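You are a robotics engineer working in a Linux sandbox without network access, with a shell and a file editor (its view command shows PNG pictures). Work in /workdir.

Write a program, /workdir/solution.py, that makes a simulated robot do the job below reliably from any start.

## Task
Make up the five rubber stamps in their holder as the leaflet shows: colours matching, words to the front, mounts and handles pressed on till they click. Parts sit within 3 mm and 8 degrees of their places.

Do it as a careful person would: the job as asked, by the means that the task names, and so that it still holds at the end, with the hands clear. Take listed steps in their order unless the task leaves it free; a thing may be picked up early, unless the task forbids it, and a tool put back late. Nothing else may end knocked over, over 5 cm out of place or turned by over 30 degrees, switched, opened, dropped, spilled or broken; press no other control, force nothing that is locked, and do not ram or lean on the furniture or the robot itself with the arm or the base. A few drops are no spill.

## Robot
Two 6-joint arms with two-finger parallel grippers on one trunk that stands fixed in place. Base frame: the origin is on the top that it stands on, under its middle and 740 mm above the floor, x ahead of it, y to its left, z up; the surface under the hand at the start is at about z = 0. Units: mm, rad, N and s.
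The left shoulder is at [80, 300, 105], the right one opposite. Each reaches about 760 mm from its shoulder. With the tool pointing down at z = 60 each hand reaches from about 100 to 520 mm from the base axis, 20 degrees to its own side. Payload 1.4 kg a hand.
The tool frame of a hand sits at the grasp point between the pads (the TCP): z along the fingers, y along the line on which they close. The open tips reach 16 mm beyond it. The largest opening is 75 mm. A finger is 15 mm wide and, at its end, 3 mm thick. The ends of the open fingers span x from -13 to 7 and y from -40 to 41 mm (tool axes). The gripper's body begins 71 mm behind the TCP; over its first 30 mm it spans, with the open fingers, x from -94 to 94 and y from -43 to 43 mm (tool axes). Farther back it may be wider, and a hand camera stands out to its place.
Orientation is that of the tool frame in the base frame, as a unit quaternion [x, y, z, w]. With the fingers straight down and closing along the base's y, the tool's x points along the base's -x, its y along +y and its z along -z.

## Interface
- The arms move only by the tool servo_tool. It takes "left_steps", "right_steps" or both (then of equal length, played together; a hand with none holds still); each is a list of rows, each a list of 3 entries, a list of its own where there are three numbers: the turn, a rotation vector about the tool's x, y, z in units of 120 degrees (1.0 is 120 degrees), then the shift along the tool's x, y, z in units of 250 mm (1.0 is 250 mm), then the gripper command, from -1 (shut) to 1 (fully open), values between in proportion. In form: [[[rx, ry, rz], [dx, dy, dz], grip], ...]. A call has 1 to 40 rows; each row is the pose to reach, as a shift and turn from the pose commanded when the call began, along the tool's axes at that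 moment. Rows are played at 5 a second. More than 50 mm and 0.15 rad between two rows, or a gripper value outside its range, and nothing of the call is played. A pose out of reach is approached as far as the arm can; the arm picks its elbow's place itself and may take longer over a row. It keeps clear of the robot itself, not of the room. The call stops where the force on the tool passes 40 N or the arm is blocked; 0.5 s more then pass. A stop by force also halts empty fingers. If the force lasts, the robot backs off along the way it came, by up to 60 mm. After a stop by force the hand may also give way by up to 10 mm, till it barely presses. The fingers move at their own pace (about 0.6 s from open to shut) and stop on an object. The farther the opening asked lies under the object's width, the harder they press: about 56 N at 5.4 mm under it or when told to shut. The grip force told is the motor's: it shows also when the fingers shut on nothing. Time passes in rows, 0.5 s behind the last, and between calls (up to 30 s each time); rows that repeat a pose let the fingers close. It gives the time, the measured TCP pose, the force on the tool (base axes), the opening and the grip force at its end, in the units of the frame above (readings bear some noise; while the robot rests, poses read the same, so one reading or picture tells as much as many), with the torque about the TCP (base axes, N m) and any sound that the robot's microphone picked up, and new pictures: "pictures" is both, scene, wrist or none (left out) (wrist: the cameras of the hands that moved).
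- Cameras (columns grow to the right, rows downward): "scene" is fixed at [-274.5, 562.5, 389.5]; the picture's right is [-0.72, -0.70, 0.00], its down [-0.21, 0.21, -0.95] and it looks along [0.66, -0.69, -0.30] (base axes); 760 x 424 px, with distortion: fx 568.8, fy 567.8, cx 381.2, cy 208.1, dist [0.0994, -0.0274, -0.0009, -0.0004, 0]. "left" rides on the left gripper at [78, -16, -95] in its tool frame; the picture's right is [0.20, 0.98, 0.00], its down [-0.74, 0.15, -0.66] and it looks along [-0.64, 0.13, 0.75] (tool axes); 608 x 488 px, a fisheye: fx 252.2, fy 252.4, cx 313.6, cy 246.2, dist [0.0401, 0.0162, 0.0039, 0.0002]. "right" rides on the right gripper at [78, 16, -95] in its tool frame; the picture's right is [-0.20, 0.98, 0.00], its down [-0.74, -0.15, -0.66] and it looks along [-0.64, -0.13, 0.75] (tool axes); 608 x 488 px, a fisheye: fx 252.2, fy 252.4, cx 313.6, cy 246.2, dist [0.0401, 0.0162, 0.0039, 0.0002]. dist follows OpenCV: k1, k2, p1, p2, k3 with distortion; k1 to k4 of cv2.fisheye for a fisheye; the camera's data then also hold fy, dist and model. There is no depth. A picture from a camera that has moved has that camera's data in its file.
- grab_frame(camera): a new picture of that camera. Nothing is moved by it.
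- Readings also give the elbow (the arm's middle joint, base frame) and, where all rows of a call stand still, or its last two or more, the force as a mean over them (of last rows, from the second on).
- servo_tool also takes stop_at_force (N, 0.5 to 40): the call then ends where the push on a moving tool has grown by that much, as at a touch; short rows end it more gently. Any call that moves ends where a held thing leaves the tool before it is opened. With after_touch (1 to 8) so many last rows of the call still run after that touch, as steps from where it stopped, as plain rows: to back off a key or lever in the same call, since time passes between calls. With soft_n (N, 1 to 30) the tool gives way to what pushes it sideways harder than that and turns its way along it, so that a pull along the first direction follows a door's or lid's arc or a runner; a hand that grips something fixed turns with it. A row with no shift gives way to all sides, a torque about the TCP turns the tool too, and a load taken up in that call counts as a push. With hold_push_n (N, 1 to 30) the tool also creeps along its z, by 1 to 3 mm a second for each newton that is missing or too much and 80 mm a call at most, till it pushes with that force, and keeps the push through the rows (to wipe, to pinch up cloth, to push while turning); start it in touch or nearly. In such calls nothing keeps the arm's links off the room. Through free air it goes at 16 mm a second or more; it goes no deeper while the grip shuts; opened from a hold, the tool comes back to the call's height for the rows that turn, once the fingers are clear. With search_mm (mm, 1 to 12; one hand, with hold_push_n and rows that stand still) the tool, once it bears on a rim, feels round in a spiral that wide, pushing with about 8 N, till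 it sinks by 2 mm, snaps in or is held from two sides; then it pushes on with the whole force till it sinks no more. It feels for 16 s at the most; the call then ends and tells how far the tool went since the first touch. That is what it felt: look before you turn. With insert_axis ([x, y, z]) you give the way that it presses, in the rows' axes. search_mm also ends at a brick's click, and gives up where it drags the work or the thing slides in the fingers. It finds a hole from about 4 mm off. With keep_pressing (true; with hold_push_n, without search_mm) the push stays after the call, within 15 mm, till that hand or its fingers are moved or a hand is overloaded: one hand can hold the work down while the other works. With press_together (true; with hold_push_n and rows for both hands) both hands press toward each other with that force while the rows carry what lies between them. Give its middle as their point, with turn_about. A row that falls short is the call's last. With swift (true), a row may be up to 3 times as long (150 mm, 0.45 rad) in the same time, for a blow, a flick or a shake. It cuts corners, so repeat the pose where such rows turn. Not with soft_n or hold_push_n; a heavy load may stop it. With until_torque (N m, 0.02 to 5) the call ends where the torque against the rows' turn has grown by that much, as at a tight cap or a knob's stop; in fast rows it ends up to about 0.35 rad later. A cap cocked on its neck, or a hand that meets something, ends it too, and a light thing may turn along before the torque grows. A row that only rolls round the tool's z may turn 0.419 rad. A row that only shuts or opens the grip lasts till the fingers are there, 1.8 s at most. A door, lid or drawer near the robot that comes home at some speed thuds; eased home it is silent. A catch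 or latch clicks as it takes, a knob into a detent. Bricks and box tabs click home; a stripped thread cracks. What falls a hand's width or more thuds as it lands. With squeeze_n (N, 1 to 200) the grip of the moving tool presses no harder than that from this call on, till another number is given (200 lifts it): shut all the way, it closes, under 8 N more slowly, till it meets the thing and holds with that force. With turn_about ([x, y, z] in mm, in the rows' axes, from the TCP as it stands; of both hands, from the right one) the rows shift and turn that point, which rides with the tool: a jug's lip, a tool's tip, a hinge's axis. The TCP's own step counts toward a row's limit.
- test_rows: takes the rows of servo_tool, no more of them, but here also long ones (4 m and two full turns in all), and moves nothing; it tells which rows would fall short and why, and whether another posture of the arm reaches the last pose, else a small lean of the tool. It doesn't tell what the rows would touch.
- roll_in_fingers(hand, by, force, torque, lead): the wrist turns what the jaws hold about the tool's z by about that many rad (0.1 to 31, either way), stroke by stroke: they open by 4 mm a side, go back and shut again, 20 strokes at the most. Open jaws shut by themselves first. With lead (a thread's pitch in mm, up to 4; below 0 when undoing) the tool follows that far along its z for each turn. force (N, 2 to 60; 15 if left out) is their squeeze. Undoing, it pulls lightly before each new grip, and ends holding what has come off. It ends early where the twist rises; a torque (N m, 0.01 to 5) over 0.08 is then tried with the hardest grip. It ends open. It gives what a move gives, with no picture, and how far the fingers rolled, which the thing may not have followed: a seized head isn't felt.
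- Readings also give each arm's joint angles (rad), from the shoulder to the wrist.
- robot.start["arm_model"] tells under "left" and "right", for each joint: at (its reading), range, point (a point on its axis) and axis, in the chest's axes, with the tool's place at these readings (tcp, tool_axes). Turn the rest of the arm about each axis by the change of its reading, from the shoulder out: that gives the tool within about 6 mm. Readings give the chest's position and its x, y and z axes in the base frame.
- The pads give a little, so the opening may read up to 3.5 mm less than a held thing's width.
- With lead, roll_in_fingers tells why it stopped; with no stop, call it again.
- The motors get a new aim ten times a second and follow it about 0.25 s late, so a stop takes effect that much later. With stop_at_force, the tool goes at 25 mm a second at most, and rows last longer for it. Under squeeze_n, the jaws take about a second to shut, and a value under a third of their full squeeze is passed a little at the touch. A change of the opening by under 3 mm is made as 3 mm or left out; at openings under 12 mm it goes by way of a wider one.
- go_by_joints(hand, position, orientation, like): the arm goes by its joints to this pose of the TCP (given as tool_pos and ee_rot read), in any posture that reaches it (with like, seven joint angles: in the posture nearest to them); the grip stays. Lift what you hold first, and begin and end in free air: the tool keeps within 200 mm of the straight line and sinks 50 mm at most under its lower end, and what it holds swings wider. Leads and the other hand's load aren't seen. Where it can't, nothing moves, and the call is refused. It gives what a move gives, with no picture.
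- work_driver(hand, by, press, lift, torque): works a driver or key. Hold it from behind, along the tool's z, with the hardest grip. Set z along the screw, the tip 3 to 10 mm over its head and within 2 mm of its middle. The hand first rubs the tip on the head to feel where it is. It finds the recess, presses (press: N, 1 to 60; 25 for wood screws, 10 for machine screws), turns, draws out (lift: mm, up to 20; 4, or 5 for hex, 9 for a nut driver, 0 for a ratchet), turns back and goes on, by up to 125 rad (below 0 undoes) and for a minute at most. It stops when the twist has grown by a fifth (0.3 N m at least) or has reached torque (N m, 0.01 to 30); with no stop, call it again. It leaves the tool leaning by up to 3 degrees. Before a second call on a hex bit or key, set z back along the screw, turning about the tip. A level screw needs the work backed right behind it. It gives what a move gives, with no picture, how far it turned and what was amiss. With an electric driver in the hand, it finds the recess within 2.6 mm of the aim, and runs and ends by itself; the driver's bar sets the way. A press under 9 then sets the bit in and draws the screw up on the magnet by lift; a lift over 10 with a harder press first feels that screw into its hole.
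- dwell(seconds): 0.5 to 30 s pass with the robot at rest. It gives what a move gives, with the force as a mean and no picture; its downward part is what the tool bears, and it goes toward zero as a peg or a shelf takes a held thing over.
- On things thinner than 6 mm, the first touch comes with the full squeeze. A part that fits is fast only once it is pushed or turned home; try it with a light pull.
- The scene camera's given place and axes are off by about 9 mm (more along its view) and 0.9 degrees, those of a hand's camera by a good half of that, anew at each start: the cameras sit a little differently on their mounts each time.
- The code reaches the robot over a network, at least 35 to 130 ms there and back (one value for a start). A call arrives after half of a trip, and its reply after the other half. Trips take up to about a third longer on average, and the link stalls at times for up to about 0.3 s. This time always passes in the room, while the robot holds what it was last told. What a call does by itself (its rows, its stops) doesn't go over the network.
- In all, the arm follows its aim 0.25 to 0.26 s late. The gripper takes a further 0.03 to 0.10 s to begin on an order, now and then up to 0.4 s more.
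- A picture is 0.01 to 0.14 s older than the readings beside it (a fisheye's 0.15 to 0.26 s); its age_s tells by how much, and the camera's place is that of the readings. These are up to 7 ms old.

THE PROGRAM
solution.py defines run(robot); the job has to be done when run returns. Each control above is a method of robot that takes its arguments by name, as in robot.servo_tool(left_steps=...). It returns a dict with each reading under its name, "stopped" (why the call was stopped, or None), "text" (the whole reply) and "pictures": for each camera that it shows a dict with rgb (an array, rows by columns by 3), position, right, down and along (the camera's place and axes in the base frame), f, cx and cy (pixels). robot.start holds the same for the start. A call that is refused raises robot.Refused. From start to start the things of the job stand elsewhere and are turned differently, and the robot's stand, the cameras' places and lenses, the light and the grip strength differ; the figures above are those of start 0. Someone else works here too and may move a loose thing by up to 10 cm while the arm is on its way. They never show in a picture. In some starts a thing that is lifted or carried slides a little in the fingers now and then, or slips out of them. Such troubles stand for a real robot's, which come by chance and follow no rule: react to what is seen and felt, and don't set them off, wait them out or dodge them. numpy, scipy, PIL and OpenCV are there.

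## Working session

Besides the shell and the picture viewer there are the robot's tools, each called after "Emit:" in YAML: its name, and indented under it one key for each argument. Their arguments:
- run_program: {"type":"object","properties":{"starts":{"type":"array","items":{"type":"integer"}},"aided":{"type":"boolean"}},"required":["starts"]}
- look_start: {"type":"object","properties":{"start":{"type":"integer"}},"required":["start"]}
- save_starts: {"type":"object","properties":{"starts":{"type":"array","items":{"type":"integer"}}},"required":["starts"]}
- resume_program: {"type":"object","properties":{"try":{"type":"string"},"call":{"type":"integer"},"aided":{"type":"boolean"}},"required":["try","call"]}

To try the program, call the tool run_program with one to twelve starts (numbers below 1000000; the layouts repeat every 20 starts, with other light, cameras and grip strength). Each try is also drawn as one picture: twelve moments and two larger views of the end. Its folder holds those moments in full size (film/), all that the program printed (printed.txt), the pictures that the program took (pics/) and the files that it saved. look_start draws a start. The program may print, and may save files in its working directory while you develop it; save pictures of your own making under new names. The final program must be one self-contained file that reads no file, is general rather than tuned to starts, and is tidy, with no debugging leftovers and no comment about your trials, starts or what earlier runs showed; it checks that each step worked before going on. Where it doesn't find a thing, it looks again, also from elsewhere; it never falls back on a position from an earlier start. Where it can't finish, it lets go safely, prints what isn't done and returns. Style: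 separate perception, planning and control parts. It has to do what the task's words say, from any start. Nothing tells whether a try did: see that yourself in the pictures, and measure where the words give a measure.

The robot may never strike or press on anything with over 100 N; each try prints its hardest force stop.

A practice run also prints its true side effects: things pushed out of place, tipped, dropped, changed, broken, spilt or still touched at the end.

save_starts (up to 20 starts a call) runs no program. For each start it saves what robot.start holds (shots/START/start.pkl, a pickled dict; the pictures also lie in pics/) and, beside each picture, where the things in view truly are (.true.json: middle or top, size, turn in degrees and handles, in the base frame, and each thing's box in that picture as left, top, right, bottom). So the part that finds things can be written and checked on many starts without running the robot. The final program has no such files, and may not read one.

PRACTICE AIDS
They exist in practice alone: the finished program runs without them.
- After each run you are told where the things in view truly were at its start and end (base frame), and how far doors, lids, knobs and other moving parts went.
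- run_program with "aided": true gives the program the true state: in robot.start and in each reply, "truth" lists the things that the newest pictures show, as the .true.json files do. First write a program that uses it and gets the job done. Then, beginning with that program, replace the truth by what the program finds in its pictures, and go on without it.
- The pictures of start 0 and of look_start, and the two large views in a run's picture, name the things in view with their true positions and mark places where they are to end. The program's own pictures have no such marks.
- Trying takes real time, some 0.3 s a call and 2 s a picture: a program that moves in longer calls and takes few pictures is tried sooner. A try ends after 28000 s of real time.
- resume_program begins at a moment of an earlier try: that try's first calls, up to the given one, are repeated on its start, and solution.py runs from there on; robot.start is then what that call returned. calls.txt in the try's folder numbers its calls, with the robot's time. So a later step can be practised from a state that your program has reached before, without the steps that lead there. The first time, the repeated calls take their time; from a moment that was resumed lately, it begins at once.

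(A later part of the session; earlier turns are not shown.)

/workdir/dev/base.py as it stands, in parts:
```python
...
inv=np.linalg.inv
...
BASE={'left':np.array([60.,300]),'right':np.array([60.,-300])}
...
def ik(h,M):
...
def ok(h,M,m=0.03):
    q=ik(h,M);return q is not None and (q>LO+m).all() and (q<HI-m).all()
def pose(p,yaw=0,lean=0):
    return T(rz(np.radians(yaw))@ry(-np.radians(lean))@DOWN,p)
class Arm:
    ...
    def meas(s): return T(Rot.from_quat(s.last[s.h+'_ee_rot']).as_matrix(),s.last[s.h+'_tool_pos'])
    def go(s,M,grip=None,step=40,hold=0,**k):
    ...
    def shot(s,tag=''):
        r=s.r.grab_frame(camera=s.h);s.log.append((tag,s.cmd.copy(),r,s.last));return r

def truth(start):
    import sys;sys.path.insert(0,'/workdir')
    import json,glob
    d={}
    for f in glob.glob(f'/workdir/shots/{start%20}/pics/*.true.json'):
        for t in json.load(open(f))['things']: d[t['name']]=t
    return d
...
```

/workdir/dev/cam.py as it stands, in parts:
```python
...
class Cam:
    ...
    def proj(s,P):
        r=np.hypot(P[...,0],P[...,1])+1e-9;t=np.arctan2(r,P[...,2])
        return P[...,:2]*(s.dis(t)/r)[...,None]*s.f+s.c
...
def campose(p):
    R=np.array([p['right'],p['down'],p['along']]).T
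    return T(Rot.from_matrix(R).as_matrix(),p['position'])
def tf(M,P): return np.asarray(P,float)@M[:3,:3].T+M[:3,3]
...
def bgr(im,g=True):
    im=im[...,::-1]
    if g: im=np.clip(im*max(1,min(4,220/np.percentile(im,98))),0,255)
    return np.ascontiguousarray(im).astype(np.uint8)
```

View /workdir/pics/b.png

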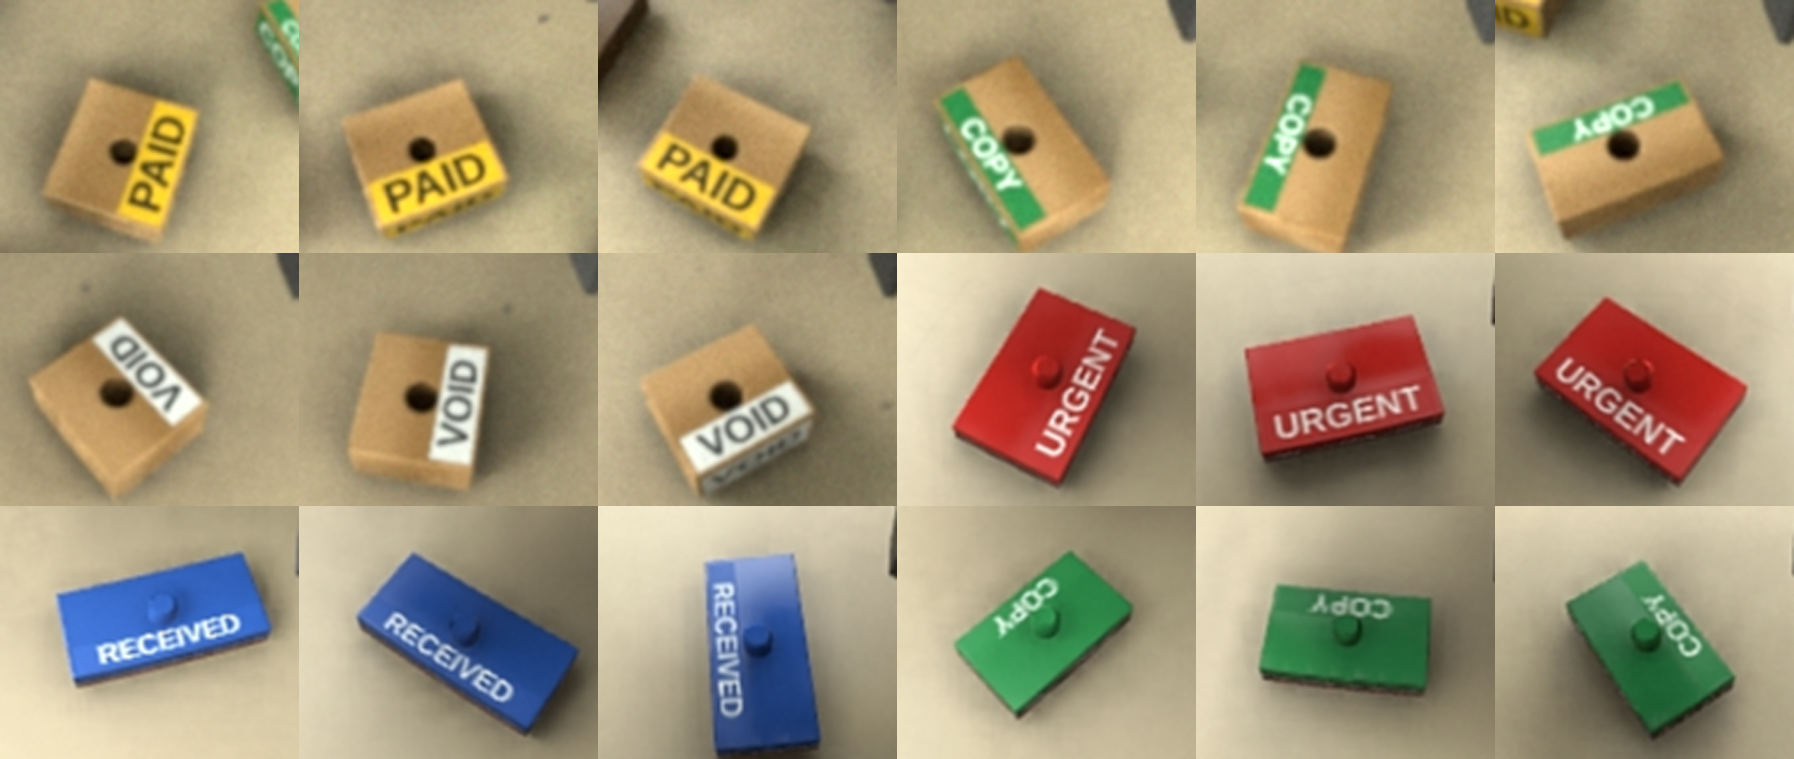

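View /workdir/pics/a.png

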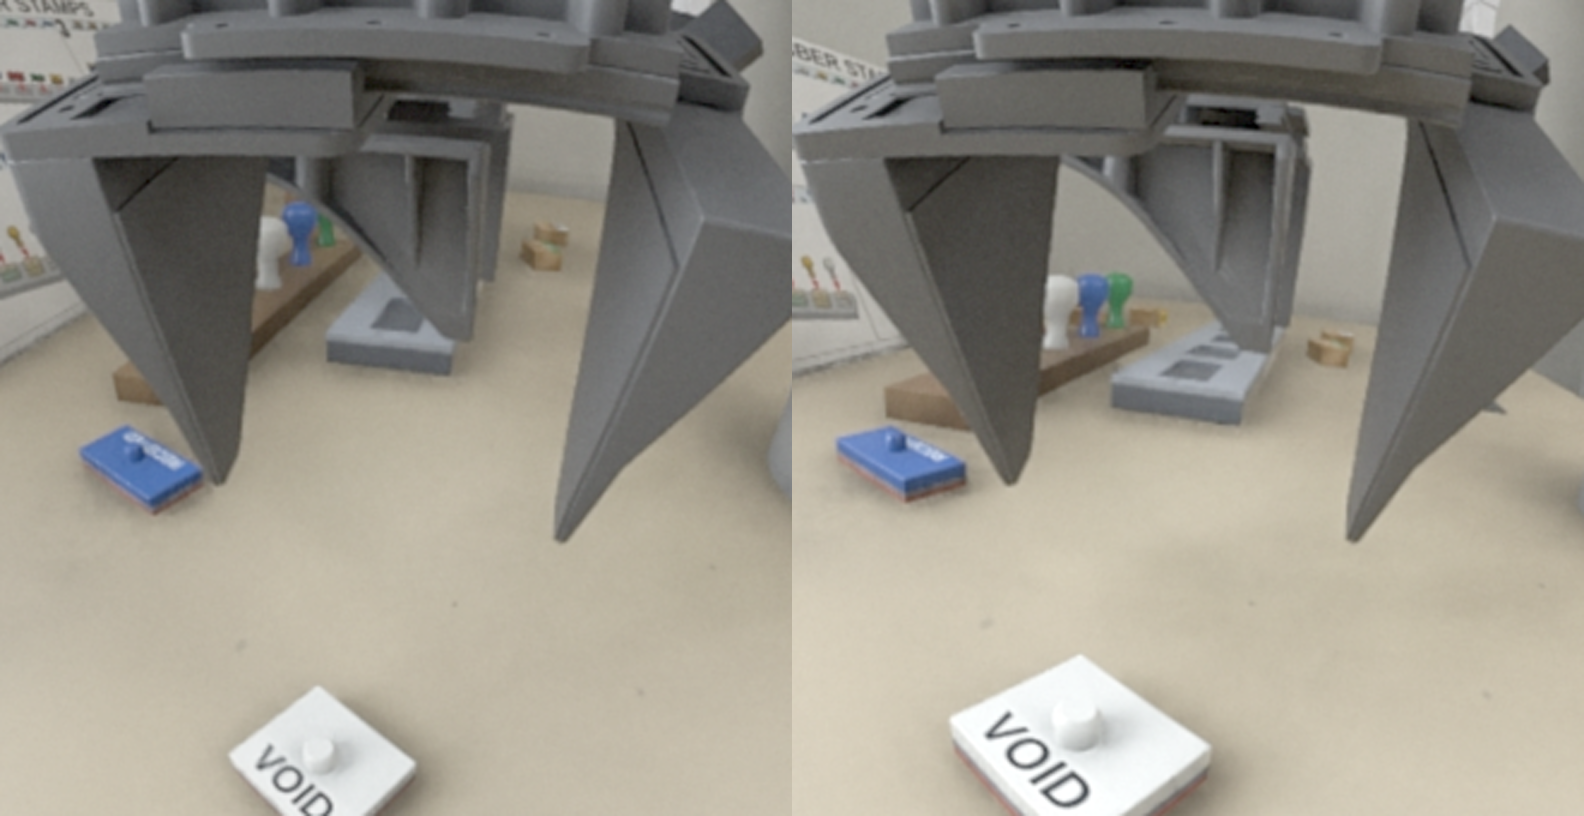

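```bash
cd /workdir && cat >> dev/cam.py <<'E'
import json,glob
def loadpic(f):
    p=json.load(open(f[:-4]+'.json'));p['rgb']=cv2.imread(f)[...,::-1].copy();return p
def pics(run,h): return [loadpic(f) for f in sorted(glob.glob(f'/workdir/runs/{run}/pics/*_{h}.png'))[1:]]
E
cat > dev/t12.py <<'E'
from cam import *
tr=truth(14);t=[]
R=pics('008_start14','right');L=pics('008_start14','left');print(len(R),len(L))
for p in R[:4]+L[:-1]:
    C=campose(p);tip=C[:3,3]+C[:3,2]*130
    tag=min(tr,key=lambda n:np.linalg.norm(tr[n]['centre']-tip))
    uv=Cam(p).proj(tf(inv(campose(p)),tr[tag]['centre']))
    im=cv2.getRectSubPix(p['rgb'],(150,124),(float(uv[0]),float(uv[1])))
    t.append(cv2.resize(bgr(im)[::-1,::-1],None,fx=2.5,fy=2.5,interpolation=cv2.INTER_CUBIC))
while len(t)%5:t.append(t[0]*0)
cv2.imwrite('pics/b.png',np.vstack([np.hstack(t[i:i+5]) for i in range(0,len(t),5)]));cv2.imwrite('pics/a.png',np.hstack([bgr(p['rgb'])[::-1,::-1] for p in (R[-1],R[-2],L[-1])]))
E
python dev/t12.py
```

```text
10 9
```

View /workdir/pics/b.png

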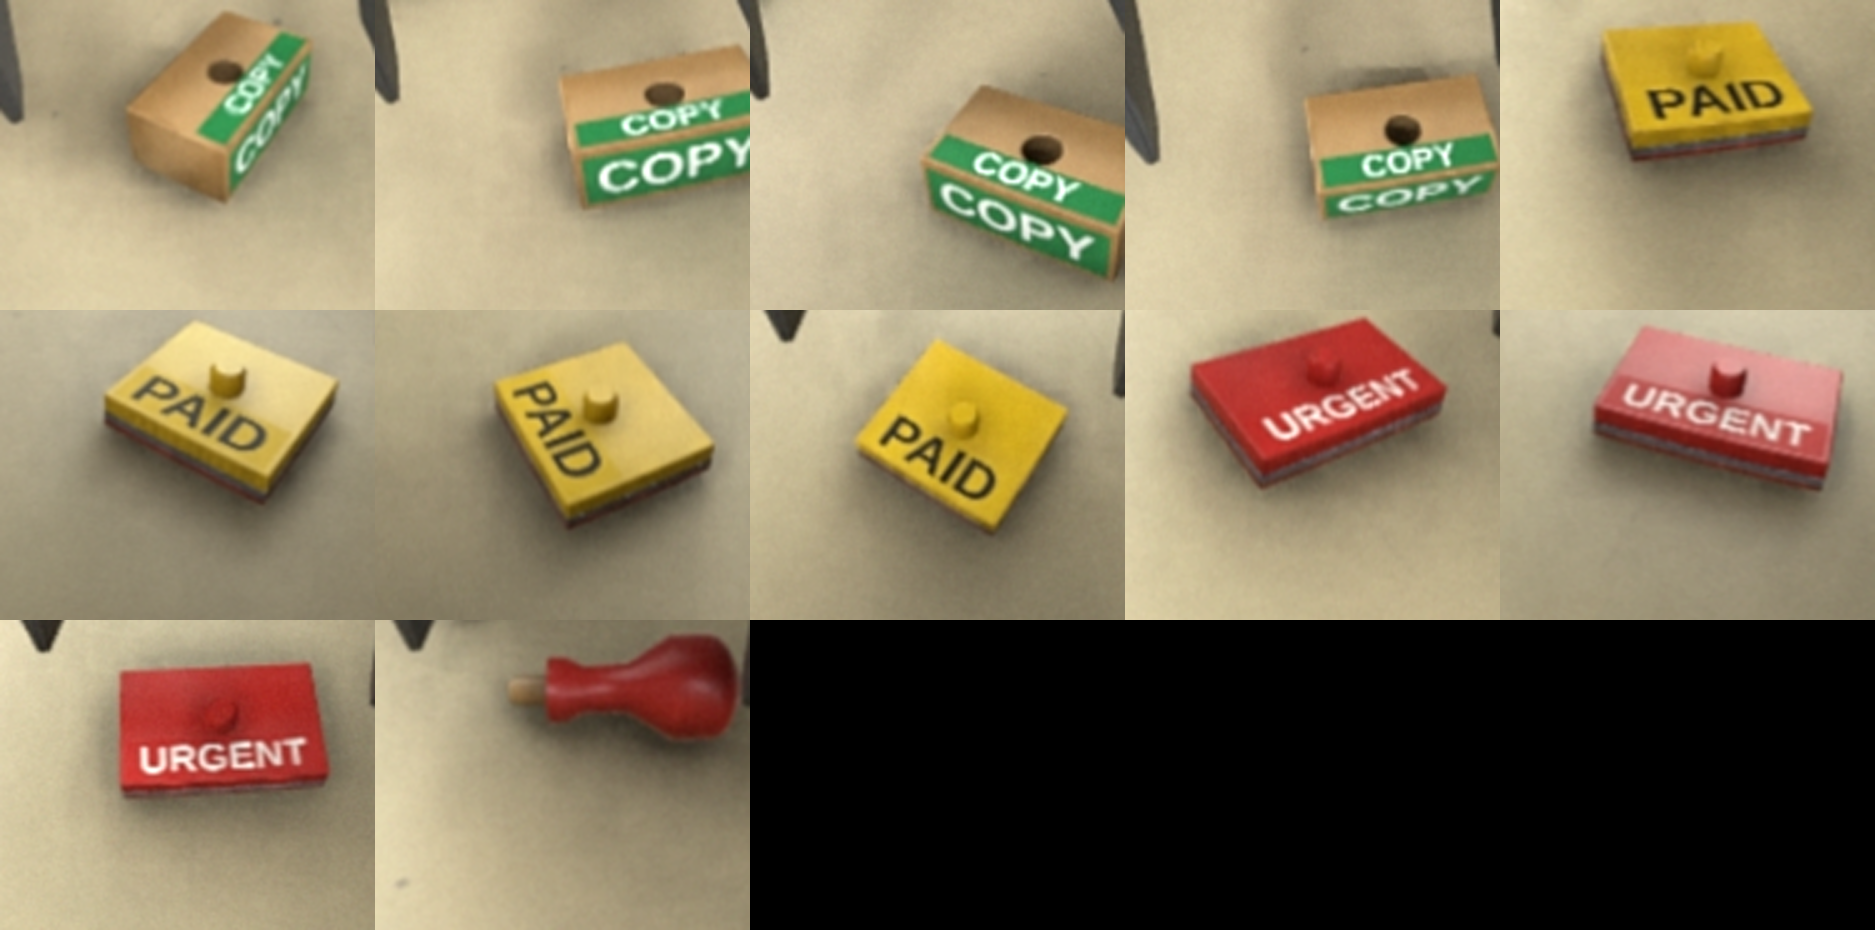

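View /workdir/pics/a.png

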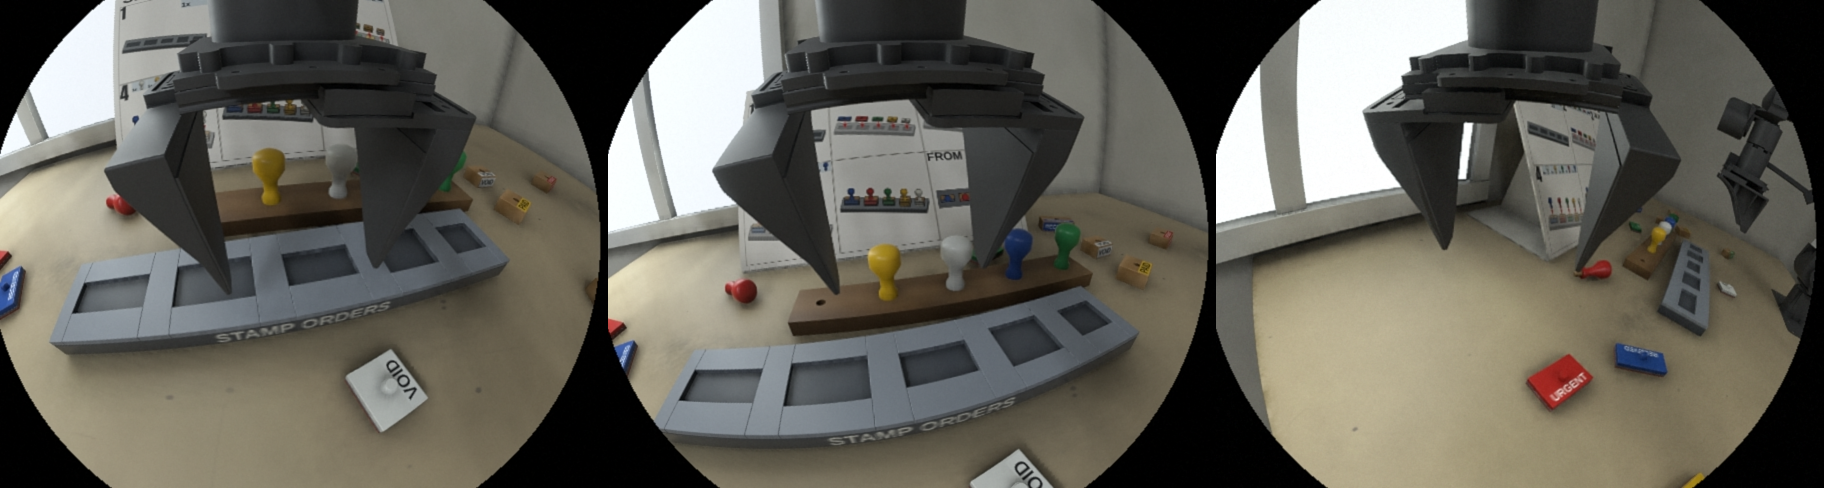

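```bash
cd /workdir
cat > solution.py <<'E'
import sys;sys.path.insert(0,'/workdir/dev')
from base import *
def polar(h,az,r,z,lean): return pose([*(BASE[h]+r*np.array([np.cos(np.radians(az)),np.sin(np.radians(az))])),z],az,lean)
def run(robot):
    a=Arm(robot,'right');b=Arm(robot,'left');log=[]
    for arm,azs,r in((b,(5,-30,-65,-100,-135,-60,10),170),(a,(-60,-28,4,36,68,0),220)):
        M=arm.meas();d=M[:2,3]-BASE[arm.h];az=np.degrees(np.arctan2(d[1],d[0]))
        arm.go(polar(arm.h,az,r+20,max(140,M[2,3]-10),20))
        for i,az in enumerate(azs):
            far=(i>=5 and arm is a) or (i>=5 and arm is b)
            arm.go(polar(arm.h,az,r+(20 if far else 0),260 if far else 195,38 if far else 22),hold=1);p=arm.shot()['pictures'][arm.h]
            log.append((arm.h,{k:v for k,v in arm.last.items() if k!='pictures'},p))
    pickle.dump(log,open('log.pkl','wb'))
E
python - <<'E'
exec(open('/workdir/solution.py').read())
for r,z,l in((170,195,22),(220,195,22),(190,140,20),(190,170,20),(190,260,38),(240,260,38)):print(ik('right',polar('right',0,r,z,l)),ok('right',polar('right',0,r,z,l)))
E
```

```text
[ 0.   -0.52  1.92  1.35  1.57 -0.  ] True
[ 0.   -0.34  1.83  1.27  1.57 -0.  ] True
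[ 0.   -0.47  2.12  1.14  1.57 -0.  ] True
[ 0.   -0.45  1.99  1.25  1.57 -0.  ] True
[ 0.   -0.58  1.75  1.31  1.57 -0.  ] True
[ 0.   -0.43  1.69  1.21  1.57 -0.  ] True
```

Emit:
run_program:
  starts: [20,21,25,27,29,32,33,35,36,37,38,39]

```text
start 20: the program ran to its end; ended at 28 s after 28 calls; force stops 0; side effects: none; picture: runs/009_start20/film.png
truly, at the start (base frame, mm): stamp holder middle [271.0, -198.0, 10.0], turned -79.0 degrees; blue stamp die middle [309.0, 81.0, 8.0], turned -158.0 degrees; red stamp die middle [294.0, 266.0, 8.0], turned -77.0 degrees; green stamp die middle [417.0, 156.0, 8.0], turned 70.0 degrees; yellow stamp die middle [530.0, 87.0, 8.0], turned 134.0 degrees; white stamp die middle [166.0, 36.0, 8.0], turned 140.0 degrees; received stamp mount middle [480.0, -498.0, 9.0], turned -151.0 degrees; blue stamp handle middle [434.0, -303.0, 35.0], turned -98.0 degrees; urgent stamp mount middle [452.0, -612.0, 9.0], turned -113.0 degrees; red stamp handle middle [458.0, -19.0, 11.0], turned 113.0 degrees; copy stamp mount middle [334.0, -483.0, 9.0], turned 118.0 degrees; green stamp handle middle [425.0, -364.0, 35.0], turned -98.0 degrees; paid stamp mount middle [396.0, -439.0, 9.0], turned -102.0 degrees; yellow stamp handle middle [450.0, -180.0, 35.0], turned -98.0 degrees; void stamp mount middle [216.0, -471.0, 9.0], turned -68.0 degrees; white stamp handle middle [442.0, -241.0, 35.0], turned -98.0 degrees
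truly, at the end (base frame, mm): stamp holder middle [271.0, -198.0, 10.0], turned -79.0 degrees; blue stamp die middle [309.0, 81.0, 8.0], turned -158.0 degrees; red stamp die middle [294.0, 266.0, 8.0], turned -77.0 degrees; green stamp die middle [417.0, 156.0, 8.0], turned 70.0 degrees; yellow stamp die middle [530.0, 87.0, 8.0], turned 134.0 degrees; white stamp die middle [166.0, 36.0, 8.0], turned 140.0 degrees; received stamp mount middle [480.0, -498.0, 9.0], turned -151.0 degrees; blue stamp handle middle [434.0, -303.0, 35.0], turned -98.0 degrees; urgent stamp mount middle [452.0, -612.0, 9.0], turned -113.0 degrees; red stamp handle middle [458.0, -19.0, 11.0], turned 113.0 degrees; copy stamp mount middle [334.0, -483.0, 9.0], turned 118.0 degrees; green stamp handle middle [425.0, -364.0, 35.0], turned -98.0 degrees; paid stamp mount middle [396.0, -439.0, 9.0], turned -102.0 degrees; yellow stamp handle middle [450.0, -180.0, 35.0], turned -98.0 degrees; void stamp mount middle [216.0, -471.0, 9.0], turned -68.0 degrees; white stamp handle middle [442.0, -241.0, 35.0], turned -98.0 degrees

start 21: the program ran to its end; ended at 29 s after 28 calls; force stops 0; side effects: none; picture: runs/009_start21/film.png
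truly, at the start (base frame, mm): stamp holder middle [278.0, -125.0, 10.0], turned -44.0 degrees; blue stamp die middle [71.0, 161.0, 8.0], turned 164.0 degrees; red stamp die middle [153.0, -158.0, 8.0], turned 45.0 degrees; green stamp die middle [360.0, 64.0, 8.0], turned 122.0 degrees; yellow stamp die middle [185.0, 75.0, 8.0], turned 139.0 degrees; white stamp die middle [291.0, 213.0, 8.0], turned 5.0 degrees; received stamp mount middle [587.0, -197.0, 9.0], turned -53.0 degrees; blue stamp handle middle [406.0, -77.0, 35.0], turned -46.0 degrees; urgent stamp mount middle [657.0, -321.0, 9.0], turned -63.0 degrees; red stamp handle middle [277.0, 57.0, 35.0], turned -46.0 degrees; copy stamp mount middle [479.0, -391.0, 9.0], turned -16.0 degrees; green stamp handle middle [449.0, -121.0, 35.0], turned -46.0 degrees; paid stamp mount middle [475.0, -253.0, 9.0], turned -111.0 degrees; yellow stamp handle middle [320.0, 12.0, 35.0], turned -46.0 degrees; void stamp mount middle [532.0, -500.0, 9.0], turned -29.0 degrees; white stamp handle middle [363.0, -32.0, 35.0], turned -46.0 degrees
truly, at the end (base frame, mm): stamp holder middle [278.0, -125.0, 10.0], turned -44.0 degrees; blue stamp die middle [71.0, 161.0, 8.0], turned 164.0 degrees; red stamp die middle [153.0, -158.0, 8.0], turned 45.0 degrees; green stamp die middle [360.0, 64.0, 8.0], turned 122.0 degrees; yellow stamp die middle [185.0, 75.0, 8.0], turned 139.0 degrees; white stamp die middle [291.0, 213.0, 8.0], turned 5.0 degrees; received stamp mount middle [587.0, -197.0, 9.0], turned -53.0 degrees; blue stamp handle middle [406.0, -77.0, 35.0], turned -46.0 degrees; urgent stamp mount middle [657.0, -321.0, 9.0], turned -63.0 degrees; red stamp handle middle [277.0, 57.0, 35.0], turned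 -46.0 degrees; copy stamp mount middle [479.0, -391.0, 9.0], turned -16.0 degrees; green stamp handle middle [449.0, -121.0, 35.0], turned -46.0 degrees; paid stamp mount middle [475.0, -253.0, 9.0], turned -111.0 degrees; yellow stamp handle middle [320.0, 12.0, 35.0], turned -46.0 degrees; void stamp mount middle [532.0, -500.0, 9.0], turned -29.0 degrees; white stamp handle middle [363.0, -32.0, 35.0], turned -46.0 degrees

start 25: the program ran to its end; ended at 29 s after 28 calls; force stops 0; side effects: none; picture: runs/009_start25/film.png
truly, at the start (base frame, mm): stamp holder middle [299.0, -179.0, 10.0], turned -84.0 degrees; blue stamp die middle [467.0, 45.0, 8.0], turned -153.0 degrees; red stamp die middle [554.0, 227.0, 8.0], turned -15.0 degrees; green stamp die middle [535.0, 152.0, 8.0], turned 116.0 degrees; yellow stamp die middle [449.0, 313.0, 8.0], turned 131.0 degrees; white stamp die middle [178.0, 32.0, 8.0], turned 162.0 degrees; received stamp mount middle [401.0, -462.0, 9.0], turned -105.0 degrees; blue stamp handle middle [438.0, -228.0, 35.0], turned -89.0 degrees; urgent stamp mount middle [479.0, -462.0, 9.0], turned -103.0 degrees; red stamp handle middle [435.0, -42.0, 35.0], turned -89.0 degrees; copy stamp mount middle [178.0, -376.0, 9.0], turned -170.0 degrees; green stamp handle middle [440.0, -290.0, 35.0], turned -89.0 degrees; paid stamp mount middle [434.0, -372.0, 9.0], turned -74.0 degrees; yellow stamp handle middle [436.0, -104.0, 35.0], turned -89.0 degrees; void stamp mount middle [313.0, -515.0, 9.0], turned -69.0 degrees; white stamp handle middle [437.0, -166.0, 35.0], turned -89.0 degrees
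truly, at the end (base frame, mm): stamp holder middle [299.0, -179.0, 10.0], turned -84.0 degrees; blue stamp die middle [467.0, 45.0, 8.0], turned -153.0 degrees; red stamp die middle [554.0, 227.0, 8.0], turned -15.0 degrees; green stamp die middle [535.0, 152.0, 8.0], turned 116.0 degrees; yellow stamp die middle [449.0, 313.0, 8.0], turned 131.0 degrees; white stamp die middle [178.0, 32.0, 8.0], turned 162.0 degrees; received stamp mount middle [401.0, -462.0, 9.0], turned -105.0 degrees; blue stamp handle middle [438.0, -228.0, 35.0], turned -89.0 degrees; urgent stamp mount middle [479.0, -462.0, 9.0], turned -103.0 degrees; red stamp handle middle [435.0, -42.0, 35.0], turned -89.0 degrees; copy stamp mount middle [178.0, -376.0, 9.0], turned -170.0 degrees; green stamp handle middle [440.0, -290.0, 35.0], turned -89.0 degrees; paid stamp mount middle [434.0, -372.0, 9.0], turned -74.0 degrees; yellow stamp handle middle [436.0, -104.0, 35.0], turned -89.0 degrees; void stamp mount middle [313.0, -515.0, 9.0], turned -69.0 degrees; white stamp handle middle [437.0, -166.0, 35.0], turned -89.0 degrees

start 27: the program ran to its end; ended at 29 s after 28 calls; force stops 0; side effects: none; picture: runs/009_start27/film.png
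truly, at the start (base frame, mm): stamp holder middle [286.0, -249.0, 10.0], turned -95.0 degrees; blue stamp die middle [185.0, -91.0, 8.0], turned 41.0 degrees; red stamp die middle [404.0, 32.0, 8.0], turned -14.0 degrees; green stamp die middle [516.0, 142.0, 8.0], turned -132.0 degrees; yellow stamp die middle [497.0, 4.0, 8.0], turned -93.0 degrees; white stamp die middle [325.0, 221.0, 8.0], turned 72.0 degrees; received stamp mount middle [422.0, -554.0, 9.0], turned -82.0 degrees; blue stamp handle middle [451.0, -260.0, 35.0], turned -83.0 degrees; urgent stamp mount middle [297.0, -663.0, 9.0], turned -124.0 degrees; red stamp handle middle [428.0, -75.0, 35.0], turned -83.0 degrees; copy stamp mount middle [337.0, -478.0, 9.0], turned -87.0 degrees; green stamp handle middle [402.0, -404.0, 11.0], turned -9.0 degrees; paid stamp mount middle [464.0, -462.0, 9.0], turned -95.0 degrees; yellow stamp handle middle [436.0, -137.0, 35.0], turned -83.0 degrees; void stamp mount middle [204.0, -527.0, 9.0], turned -51.0 degrees; white stamp handle middle [444.0, -198.0, 35.0], turned -83.0 degrees
truly, at the end (base frame, mm): stamp holder middle [286.0, -249.0, 10.0], turned -95.0 degrees; blue stamp die middle [185.0, -91.0, 8.0], turned 41.0 degrees; red stamp die middle [404.0, 32.0, 8.0], turned -14.0 degrees; green stamp die middle [516.0, 142.0, 8.0], turned -132.0 degrees; yellow stamp die middle [497.0, 4.0, 8.0], turned -93.0 degrees; white stamp die middle [325.0, 221.0, 8.0], turned 72.0 degrees; received stamp mount middle [422.0, -554.0, 9.0], turned -82.0 degrees; blue stamp handle middle [451.0, -260.0, 35.0], turned -83.0 degrees; urgent stamp mount middle [297.0, -663.0, 9.0], turned -124.0 degrees; red stamp handle middle [428.0, -75.0,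 35.0], turned -83.0 degrees; copy stamp mount middle [337.0, -478.0, 9.0], turned -87.0 degrees; green stamp handle middle [402.0, -404.0, 11.0], turned -9.0 degrees; paid stamp mount middle [464.0, -462.0, 9.0], turned -95.0 degrees; yellow stamp handle middle [436.0, -137.0, 35.0], turned -83.0 degrees; void stamp mount middle [204.0, -527.0, 9.0], turned -51.0 degrees; white stamp handle middle [444.0, -198.0, 35.0], turned -83.0 degrees

start 29: the program ran to its end; ended at 28 s after 28 calls; force stops 0; side effects: none; picture: runs/009_start29/film.png
truly, at the start (base frame, mm): stamp holder middle [298.0, -261.0, 10.0], turned -87.0 degrees; blue stamp die middle [86.0, -102.0, 8.0], turned -18.0 degrees; red stamp die middle [358.0, -30.0, 8.0], turned 66.0 degrees; green stamp die middle [447.0, 75.0, 8.0], turned -31.0 degrees; yellow stamp die middle [434.0, 197.0, 8.0], turned 46.0 degrees; white stamp die middle [246.0, 51.0, 8.0], turned -95.0 degrees; received stamp mount middle [489.0, -530.0, 9.0], turned -92.0 degrees; blue stamp handle middle [400.0, -327.0, 35.0], turned -90.0 degrees; urgent stamp mount middle [439.0, -608.0, 9.0], turned -135.0 degrees; red stamp handle middle [401.0, -141.0, 35.0], turned -90.0 degrees; copy stamp mount middle [281.0, -482.0, 9.0], turned -135.0 degrees; green stamp handle middle [399.0, -389.0, 35.0], turned -90.0 degrees; paid stamp mount middle [423.0, -473.0, 9.0], turned 117.0 degrees; yellow stamp handle middle [400.0, -203.0, 35.0], turned -90.0 degrees; void stamp mount middle [328.0, -608.0, 9.0], turned -76.0 degrees; white stamp handle middle [400.0, -265.0, 35.0], turned -90.0 degrees
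truly, at the end (base frame, mm): stamp holder middle [298.0, -261.0, 10.0], turned -87.0 degrees; blue stamp die middle [86.0, -102.0, 8.0], turned -18.0 degrees; red stamp die middle [358.0, -30.0, 8.0], turned 66.0 degrees; green stamp die middle [447.0, 75.0, 8.0], turned -31.0 degrees; yellow stamp die middle [434.0, 197.0, 8.0], turned 46.0 degrees; received stamp mount middle [489.0, -530.0, 9.0], turned -92.0 degrees; blue stamp handle middle [400.0, -327.0, 35.0], turned -90.0 degrees; urgent stamp mount middle [439.0, -608.0, 9.0], turned -135.0 degrees; red stamp handle middle [401.0, -141.0, 35.0], turned -90.0 degrees; copy stamp mount middle [281.0, -482.0, 9.0], turned -135.0 degrees; green stamp handle middle [399.0, -389.0, 35.0], turned -90.0 degrees; paid stamp mount middle [423.0, -473.0, 9.0], turned 117.0 degrees; yellow stamp handle middle [400.0, -203.0, 35.0], turned -90.0 degrees; void stamp mount middle [328.0, -608.0, 9.0], turned -76.0 degrees; white stamp handle middle [400.0, -265.0, 35.0], turned -90.0 degrees; handle block middle [400.0, -265.0, 8.0], turned -90.0 degrees

start 32: the program ran to its end; ended at 29 s after 28 calls; force stops 0; side effects: none; picture: runs/009_start32/film.png
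truly, at the start (base frame, mm): stamp holder middle [281.0, -100.0, 10.0], turned -45.0 degrees; blue stamp die middle [-78.0, 144.0, 8.0], turned -12.0 degrees; red stamp die middle [154.0, 111.0, 8.0], turned -117.0 degrees; green stamp die middle [38.0, 94.0, 8.0], turned 41.0 degrees; yellow stamp die middle [87.0, -105.0, 8.0], turned -54.0 degrees; white stamp die middle [100.0, 148.0, 8.0], turned -103.0 degrees; received stamp mount middle [552.0, -301.0, 9.0], turned 50.0 degrees; blue stamp handle middle [412.0, -43.0, 35.0], turned -40.0 degrees; urgent stamp mount middle [652.0, -286.0, 9.0], turned -14.0 degrees; red stamp handle middle [269.0, 75.0, 35.0], turned -40.0 degrees; copy stamp mount middle [325.0, -305.0, 9.0], turned -14.0 degrees; green stamp handle middle [460.0, -83.0, 35.0], turned -40.0 degrees; paid stamp mount middle [480.0, -217.0, 9.0], turned -37.0 degrees; yellow stamp handle middle [317.0, 36.0, 35.0], turned -40.0 degrees; void stamp mount middle [546.0, -387.0, 9.0], turned -22.0 degrees; white stamp handle middle [365.0, -4.0, 35.0], turned -40.0 degrees
truly, at the end (base frame, mm): stamp holder middle [281.0, -100.0, 10.0], turned -45.0 degrees; blue stamp die middle [-78.0, 144.0, 8.0], turned -12.0 degrees; red stamp die middle [154.0, 111.0, 8.0], turned -117.0 degrees; green stamp die middle [38.0, 94.0, 8.0], turned 41.0 degrees; yellow stamp die middle [87.0, -105.0, 8.0], turned -54.0 degrees; white stamp die middle [100.0, 148.0, 8.0], turned -103.0 degrees; received stamp mount middle [552.0, -301.0, 9.0], turned 50.0 degrees; blue stamp handle middle [412.0, -43.0, 35.0], turned -40.0 degrees; urgent stamp mount middle [652.0, -286.0, 9.0], turned -14.0 degrees; red stamp handle middle [269.0, 75.0, 35.0],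 turned -40.0 degrees; copy stamp mount middle [325.0, -305.0, 9.0], turned -14.0 degrees; green stamp handle middle [460.0, -83.0, 35.0], turned -40.0 degrees; paid stamp mount middle [480.0, -217.0, 9.0], turned -37.0 degrees; yellow stamp handle middle [317.0, 36.0, 35.0], turned -40.0 degrees; void stamp mount middle [546.0, -387.0, 9.0], turned -22.0 degrees; white stamp handle middle [365.0, -4.0, 35.0], turned -40.0 degrees

start 33: the program ran to its end; ended at 29 s after 28 calls; force stops 0; side effects: none; picture: runs/009_start33/film.png
truly, at the start (base frame, mm): stamp holder middle [258.0, -131.0, 10.0], turned -44.0 degrees; blue stamp die middle [133.0, 122.0, 8.0], turned -81.0 degrees; red stamp die middle [150.0, 221.0, 8.0], turned 19.0 degrees; green stamp die middle [263.0, 70.0, 8.0], turned -17.0 degrees; yellow stamp die middle [14.0, -161.0, 8.0], turned -60.0 degrees; white stamp die middle [-85.0, 164.0, 8.0], turned -13.0 degrees; received stamp mount middle [487.0, -192.0, 9.0], turned -28.0 degrees; blue stamp handle middle [360.0, -124.0, 35.0], turned -45.0 degrees; urgent stamp mount middle [580.0, -292.0, 9.0], turned -37.0 degrees; red stamp handle middle [228.0, 8.0, 35.0], turned -45.0 degrees; copy stamp mount middle [282.0, -294.0, 9.0], turned -41.0 degrees; green stamp handle middle [404.0, -168.0, 35.0], turned -45.0 degrees; paid stamp mount middle [517.0, -319.0, 9.0], turned 138.0 degrees; yellow stamp handle middle [272.0, -36.0, 35.0], turned -45.0 degrees; void stamp mount middle [450.0, -470.0, 9.0], turned 24.0 degrees; white stamp handle middle [316.0, -80.0, 35.0], turned -45.0 degrees
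truly, at the end (base frame, mm): stamp holder middle [258.0, -131.0, 10.0], turned -44.0 degrees; blue stamp die middle [133.0, 122.0, 8.0], turned -81.0 degrees; red stamp die middle [150.0, 221.0, 8.0], turned 19.0 degrees; green stamp die middle [263.0, 70.0, 8.0], turned -17.0 degrees; yellow stamp die middle [14.0, -161.0, 8.0], turned -60.0 degrees; white stamp die middle [-85.0, 164.0, 8.0], turned -13.0 degrees; received stamp mount middle [487.0, -192.0, 9.0], turned -28.0 degrees; blue stamp handle middle [360.0, -124.0, 35.0], turned -45.0 degrees; urgent stamp mount middle [580.0, -292.0, 9.0], turned -37.0 degrees; red stamp handle middle [228.0, 8.0, 35.0], turned -45.0 degrees; copy stamp mount middle [282.0, -294.0, 9.0], turned -41.0 degrees; green stamp handle middle [404.0, -168.0, 35.0], turned -45.0 degrees; paid stamp mount middle [517.0, -319.0, 9.0], turned 138.0 degrees; yellow stamp handle middle [272.0, -36.0, 35.0], turned -45.0 degrees; void stamp mount middle [450.0, -470.0, 9.0], turned 24.0 degrees; white stamp handle middle [316.0, -80.0, 35.0], turned -45.0 degrees

start 35: the program ran to its end; ended at 30 s after 28 calls; force stops 0; side effects: none; picture: runs/009_start35/film.png
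truly, at the start (base frame, mm): stamp holder middle [330.0, -201.0, 10.0], turned -41.0 degrees; blue stamp die middle [192.0, 194.0, 8.0], turned 19.0 degrees; red stamp die middle [479.0, -92.0, 8.0], turned -41.0 degrees; green stamp die middle [101.0, 19.0, 8.0], turned 28.0 degrees; yellow stamp die middle [205.0, -240.0, 8.0], turned 148.0 degrees; white stamp die middle [129.0, 241.0, 8.0], turned -115.0 degrees; received stamp mount middle [621.0, -168.0, 9.0], turned -19.0 degrees; blue stamp handle middle [418.0, -123.0, 35.0], turned -41.0 degrees; urgent stamp mount middle [690.0, -279.0, 9.0], turned -60.0 degrees; red stamp handle middle [279.0, 0.0, 35.0], turned -41.0 degrees; copy stamp mount middle [473.0, -380.0, 9.0], turned 180.0 degrees; green stamp handle middle [465.0, -164.0, 35.0], turned -41.0 degrees; paid stamp mount middle [590.0, -299.0, 9.0], turned 86.0 degrees; yellow stamp handle middle [325.0, -41.0, 35.0], turned -41.0 degrees; void stamp mount middle [530.0, -437.0, 9.0], turned -78.0 degrees; white stamp handle middle [372.0, -82.0, 35.0], turned -41.0 degrees
truly, at the end (base frame, mm): stamp holder middle [330.0, -201.0, 10.0], turned -41.0 degrees; blue stamp die middle [192.0, 194.0, 8.0], turned 19.0 degrees; red stamp die middle [479.0, -92.0, 8.0], turned -41.0 degrees; green stamp die middle [101.0, 19.0, 8.0], turned 28.0 degrees; yellow stamp die middle [205.0, -240.0, 8.0], turned 148.0 degrees; white stamp die middle [129.0, 241.0, 8.0], turned -115.0 degrees; received stamp mount middle [621.0, -168.0, 9.0], turned -19.0 degrees; blue stamp handle middle [418.0, -123.0, 35.0], turned -41.0 degrees; urgent stamp mount middle [690.0, -279.0, 9.0], turned -60.0 degrees; red stamp handle middle [279.0, 0.0, 35.0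], turned -41.0 degrees; copy stamp mount middle [473.0, -380.0, 9.0], turned 180.0 degrees; green stamp handle middle [465.0, -164.0, 35.0], turned -41.0 degrees; paid stamp mount middle [590.0, -299.0, 9.0], turned 86.0 degrees; yellow stamp handle middle [325.0, -41.0, 35.0], turned -41.0 degrees; void stamp mount middle [530.0, -437.0, 9.0], turned -78.0 degrees; white stamp handle middle [372.0, -82.0, 35.0], turned -41.0 degrees

start 36: the program ran to its end; ended at 28 s after 28 calls; force stops 0; side effects: none; picture: runs/009_start36/film.png
truly, at the start (base frame, mm): stamp holder middle [317.0, -217.0, 10.0], turned -40.0 degrees; blue stamp die middle [106.0, 66.0, 8.0], turned 35.0 degrees; red stamp die middle [335.0, -6.0, 8.0], turned -58.0 degrees; green stamp die middle [311.0, 201.0, 8.0], turned -91.0 degrees; yellow stamp die middle [213.0, -235.0, 8.0], turned 131.0 degrees; received stamp mount middle [587.0, -396.0, 9.0], turned -78.0 degrees; blue stamp handle middle [431.0, -194.0, 35.0], turned -45.0 degrees; urgent stamp mount middle [703.0, -310.0, 9.0], turned 130.0 degrees; red stamp handle middle [299.0, -63.0, 35.0], turned -45.0 degrees; copy stamp mount middle [450.0, -420.0, 9.0], turned -3.0 degrees; green stamp handle middle [474.0, -238.0, 35.0], turned -45.0 degrees; paid stamp mount middle [569.0, -280.0, 9.0], turned -115.0 degrees; yellow stamp handle middle [343.0, -107.0, 35.0], turned -45.0 degrees; void stamp mount middle [448.0, -513.0, 9.0], turned -152.0 degrees; white stamp handle middle [387.0, -151.0, 35.0], turned -45.0 degrees; handle block middle [387.0, -151.0, 8.0], turned -45.0 degrees
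truly, at the end (base frame, mm): stamp holder middle [317.0, -217.0, 10.0], turned -40.0 degrees; blue stamp die middle [106.0, 66.0, 8.0], turned 35.0 degrees; red stamp die middle [335.0, -6.0, 8.0], turned -58.0 degrees; green stamp die middle [311.0, 201.0, 8.0], turned -91.0 degrees; yellow stamp die middle [213.0, -235.0, 8.0], turned 131.0 degrees; received stamp mount middle [587.0, -396.0, 9.0], turned -78.0 degrees; blue stamp handle middle [431.0, -194.0, 35.0], turned -45.0 degrees; urgent stamp mount middle [703.0, -310.0, 9.0], turned 130.0 degrees; red stamp handle middle [299.0, -63.0, 35.0], turned -45.0 degrees; copy stamp mount middle [450.0, -420.0, 9.0], turned -3.0 degrees; green stamp handle middle [474.0, -238.0, 35.0], turned -45.0 degrees; paid stamp mount middle [569.0, -280.0, 9.0], turned -115.0 degrees; yellow stamp handle middle [343.0, -107.0, 35.0], turned -45.0 degrees; void stamp mount middle [448.0, -513.0, 9.0], turned -152.0 degrees; white stamp handle middle [387.0, -151.0, 35.0], turned -45.0 degrees; handle block middle [387.0, -151.0, 8.0], turned -45.0 degrees

start 37: the program ran to its end; ended at 29 s after 28 calls; force stops 0; side effects: none; picture: runs/009_start37/film.png
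truly, at the start (base frame, mm): stamp holder middle [325.0, -244.0, 10.0], turned -86.0 degrees; blue stamp die middle [214.0, -140.0, 8.0], turned 86.0 degrees; red stamp die middle [226.0, 34.0, 8.0], turned -172.0 degrees; green stamp die middle [536.0, 36.0, 8.0], turned 64.0 degrees; yellow stamp die middle [328.0, 158.0, 8.0], turned 163.0 degrees; white stamp die middle [483.0, -102.0, 8.0], turned 90.0 degrees; received stamp mount middle [459.0, -494.0, 9.0], turned 158.0 degrees; blue stamp handle middle [414.0, -331.0, 35.0], turned -92.0 degrees; urgent stamp mount middle [539.0, -491.0, 9.0], turned 35.0 degrees; red stamp handle middle [447.0, 10.0, 11.0], turned 23.0 degrees; copy stamp mount middle [242.0, -496.0, 9.0], turned -35.0 degrees; green stamp handle middle [412.0, -393.0, 35.0], turned -92.0 degrees; paid stamp mount middle [329.0, -532.0, 9.0], turned -99.0 degrees; yellow stamp handle middle [418.0, -207.0, 35.0], turned -92.0 degrees; void stamp mount middle [369.0, -620.0, 9.0], turned -122.0 degrees; white stamp handle middle [416.0, -269.0, 35.0], turned -92.0 degrees
truly, at the end (base frame, mm): stamp holder middle [325.0, -244.0, 10.0], turned -86.0 degrees; blue stamp die middle [214.0, -140.0, 8.0], turned 86.0 degrees; green stamp die middle [536.0, 36.0, 8.0], turned 64.0 degrees; yellow stamp die middle [328.0, 158.0, 8.0], turned 163.0 degrees; white stamp die middle [483.0, -102.0, 8.0], turned 90.0 degrees; received stamp mount middle [459.0, -494.0, 9.0], turned 158.0 degrees; blue stamp handle middle [414.0, -331.0, 35.0], turned -92.0 degrees; urgent stamp mount middle [539.0, -491.0, 9.0], turned 35.0 degrees; red stamp handle middle [447.0, 10.0, 11.0], turned 23.0 degrees; copy stamp mount middle [242.0, -496.0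, 9.0], turned -35.0 degrees; green stamp handle middle [412.0, -393.0, 35.0], turned -92.0 degrees; paid stamp mount middle [329.0, -532.0, 9.0], turned -99.0 degrees; yellow stamp handle middle [418.0, -207.0, 35.0], turned -92.0 degrees; void stamp mount middle [369.0, -620.0, 9.0], turned -122.0 degrees; white stamp handle middle [416.0, -269.0, 35.0], turned -92.0 degrees; handle block middle [416.0, -269.0, 8.0], turned -92.0 degrees

start 38: the program ran to its end; ended at 29 s after 28 calls; force stops 0; side effects: none; picture: runs/009_start38/film.png
truly, at the start (base frame, mm): stamp holder middle [323.0, -234.0, 10.0], turned -44.0 degrees; blue stamp die middle [165.0, -23.0, 8.0], turned -12.0 degrees; red stamp die middle [191.0, 114.0, 8.0], turned -122.0 degrees; green stamp die middle [371.0, -32.0, 8.0], turned 150.0 degrees; yellow stamp die middle [1.0, 141.0, 8.0], turned -173.0 degrees; white stamp die middle [92.0, 122.0, 8.0], turned -124.0 degrees; received stamp mount middle [557.0, -277.0, 9.0], turned -73.0 degrees; blue stamp handle middle [415.0, -176.0, 35.0], turned -41.0 degrees; urgent stamp mount middle [591.0, -368.0, 9.0], turned -42.0 degrees; red stamp handle middle [274.0, -54.0, 35.0], turned -41.0 degrees; copy stamp mount middle [471.0, -415.0, 9.0], turned -33.0 degrees; green stamp handle middle [462.0, -216.0, 35.0], turned -41.0 degrees; paid stamp mount middle [513.0, -340.0, 9.0], turned 124.0 degrees; yellow stamp handle middle [321.0, -95.0, 35.0], turned -41.0 degrees; void stamp mount middle [424.0, -483.0, 9.0], turned -26.0 degrees; white stamp handle middle [368.0, -135.0, 35.0], turned -41.0 degrees
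truly, at the end (base frame, mm): stamp holder middle [323.0, -234.0, 10.0], turned -44.0 degrees; blue stamp die middle [165.0, -23.0, 8.0], turned -12.0 degrees; red stamp die middle [191.0, 114.0, 8.0], turned -122.0 degrees; green stamp die middle [371.0, -32.0, 8.0], turned 150.0 degrees; yellow stamp die middle [1.0, 141.0, 8.0], turned -173.0 degrees; white stamp die middle [92.0, 122.0, 8.0], turned -124.0 degrees; received stamp mount middle [557.0, -277.0, 9.0], turned -73.0 degrees; blue stamp handle middle [415.0, -176.0, 35.0], turned -41.0 degrees; urgent stamp mount middle [591.0, -368.0, 9.0], turned -42.0 degrees; red stamp handle middle [274.0, -54.0, 35.0], turned -41.0 degrees; copy stamp mount middle [471.0, -415.0, 9.0], turned -33.0 degrees; green stamp handle middle [462.0, -216.0, 35.0], turned -41.0 degrees; paid stamp mount middle [513.0, -340.0, 9.0], turned 124.0 degrees; yellow stamp handle middle [321.0, -95.0, 35.0], turned -41.0 degrees; void stamp mount middle [424.0, -483.0, 9.0], turned -26.0 degrees; white stamp handle middle [368.0, -135.0, 35.0], turned -41.0 degrees

start 39: the program ran to its end; ended at 27 s after 28 calls; force stops 0; side effects: none; picture: runs/009_start39/film.png
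truly, at the start (base frame, mm): stamp holder middle [211.0, -170.0, 10.0], turned 141.0 degrees; blue stamp die middle [158.0, 143.0, 8.0], turned 14.0 degrees; red stamp die middle [339.0, 3.0, 8.0], turned -56.0 degrees; green stamp die middle [428.0, -60.0, 8.0], turned -130.0 degrees; yellow stamp die middle [240.0, 166.0, 8.0], turned 30.0 degrees; white stamp die middle [88.0, 72.0, 8.0], turned -90.0 degrees; received stamp mount middle [608.0, -154.0, 9.0], turned -153.0 degrees; blue stamp handle middle [359.0, -115.0, 35.0], turned -40.0 degrees; urgent stamp mount middle [601.0, -314.0, 9.0], turned -27.0 degrees; red stamp handle middle [216.0, 4.0, 35.0], turned -40.0 degrees; copy stamp mount middle [366.0, -343.0, 9.0], turned 86.0 degrees; green stamp handle middle [523.0, -118.0, 11.0], turned 24.0 degrees; paid stamp mount middle [507.0, -240.0, 9.0], turned -33.0 degrees; void stamp mount middle [513.0, -355.0, 9.0], turned 179.0 degrees; white stamp handle middle [311.0, -75.0, 35.0], turned -40.0 degrees; handle block middle [311.0, -75.0, 8.0], turned -40.0 degrees
truly, at the end (base frame, mm): stamp holder middle [211.0, -170.0, 10.0], turned 141.0 degrees; blue stamp die middle [158.0, 143.0, 8.0], turned 14.0 degrees; red stamp die middle [339.0, 3.0, 8.0], turned -56.0 degrees; green stamp die middle [428.0, -60.0, 8.0], turned -130.0 degrees; yellow stamp die middle [240.0, 166.0, 8.0], turned 30.0 degrees; white stamp die middle [88.0, 72.0, 8.0], turned -90.0 degrees; received stamp mount middle [608.0, -154.0, 9.0], turned -153.0 degrees; blue stamp handle middle [359.0, -115.0, 35.0], turned -40.0 degrees; urgent stamp mount middle [601.0, -314.0, 9.0], turned -27.0 degrees; red stamp handle middle [216.0, 4.0, 35.0], turned -40.0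 degrees; copy stamp mount middle [366.0, -343.0, 9.0], turned 86.0 degrees; green stamp handle middle [523.0, -118.0, 11.0], turned 24.0 degrees; paid stamp mount middle [507.0, -240.0, 9.0], turned -33.0 degrees; void stamp mount middle [513.0, -355.0, 9.0], turned 179.0 degrees; white stamp handle middle [311.0, -75.0, 35.0], turned -40.0 degrees; handle block middle [311.0, -75.0, 8.0], turned -40.0 degrees
```

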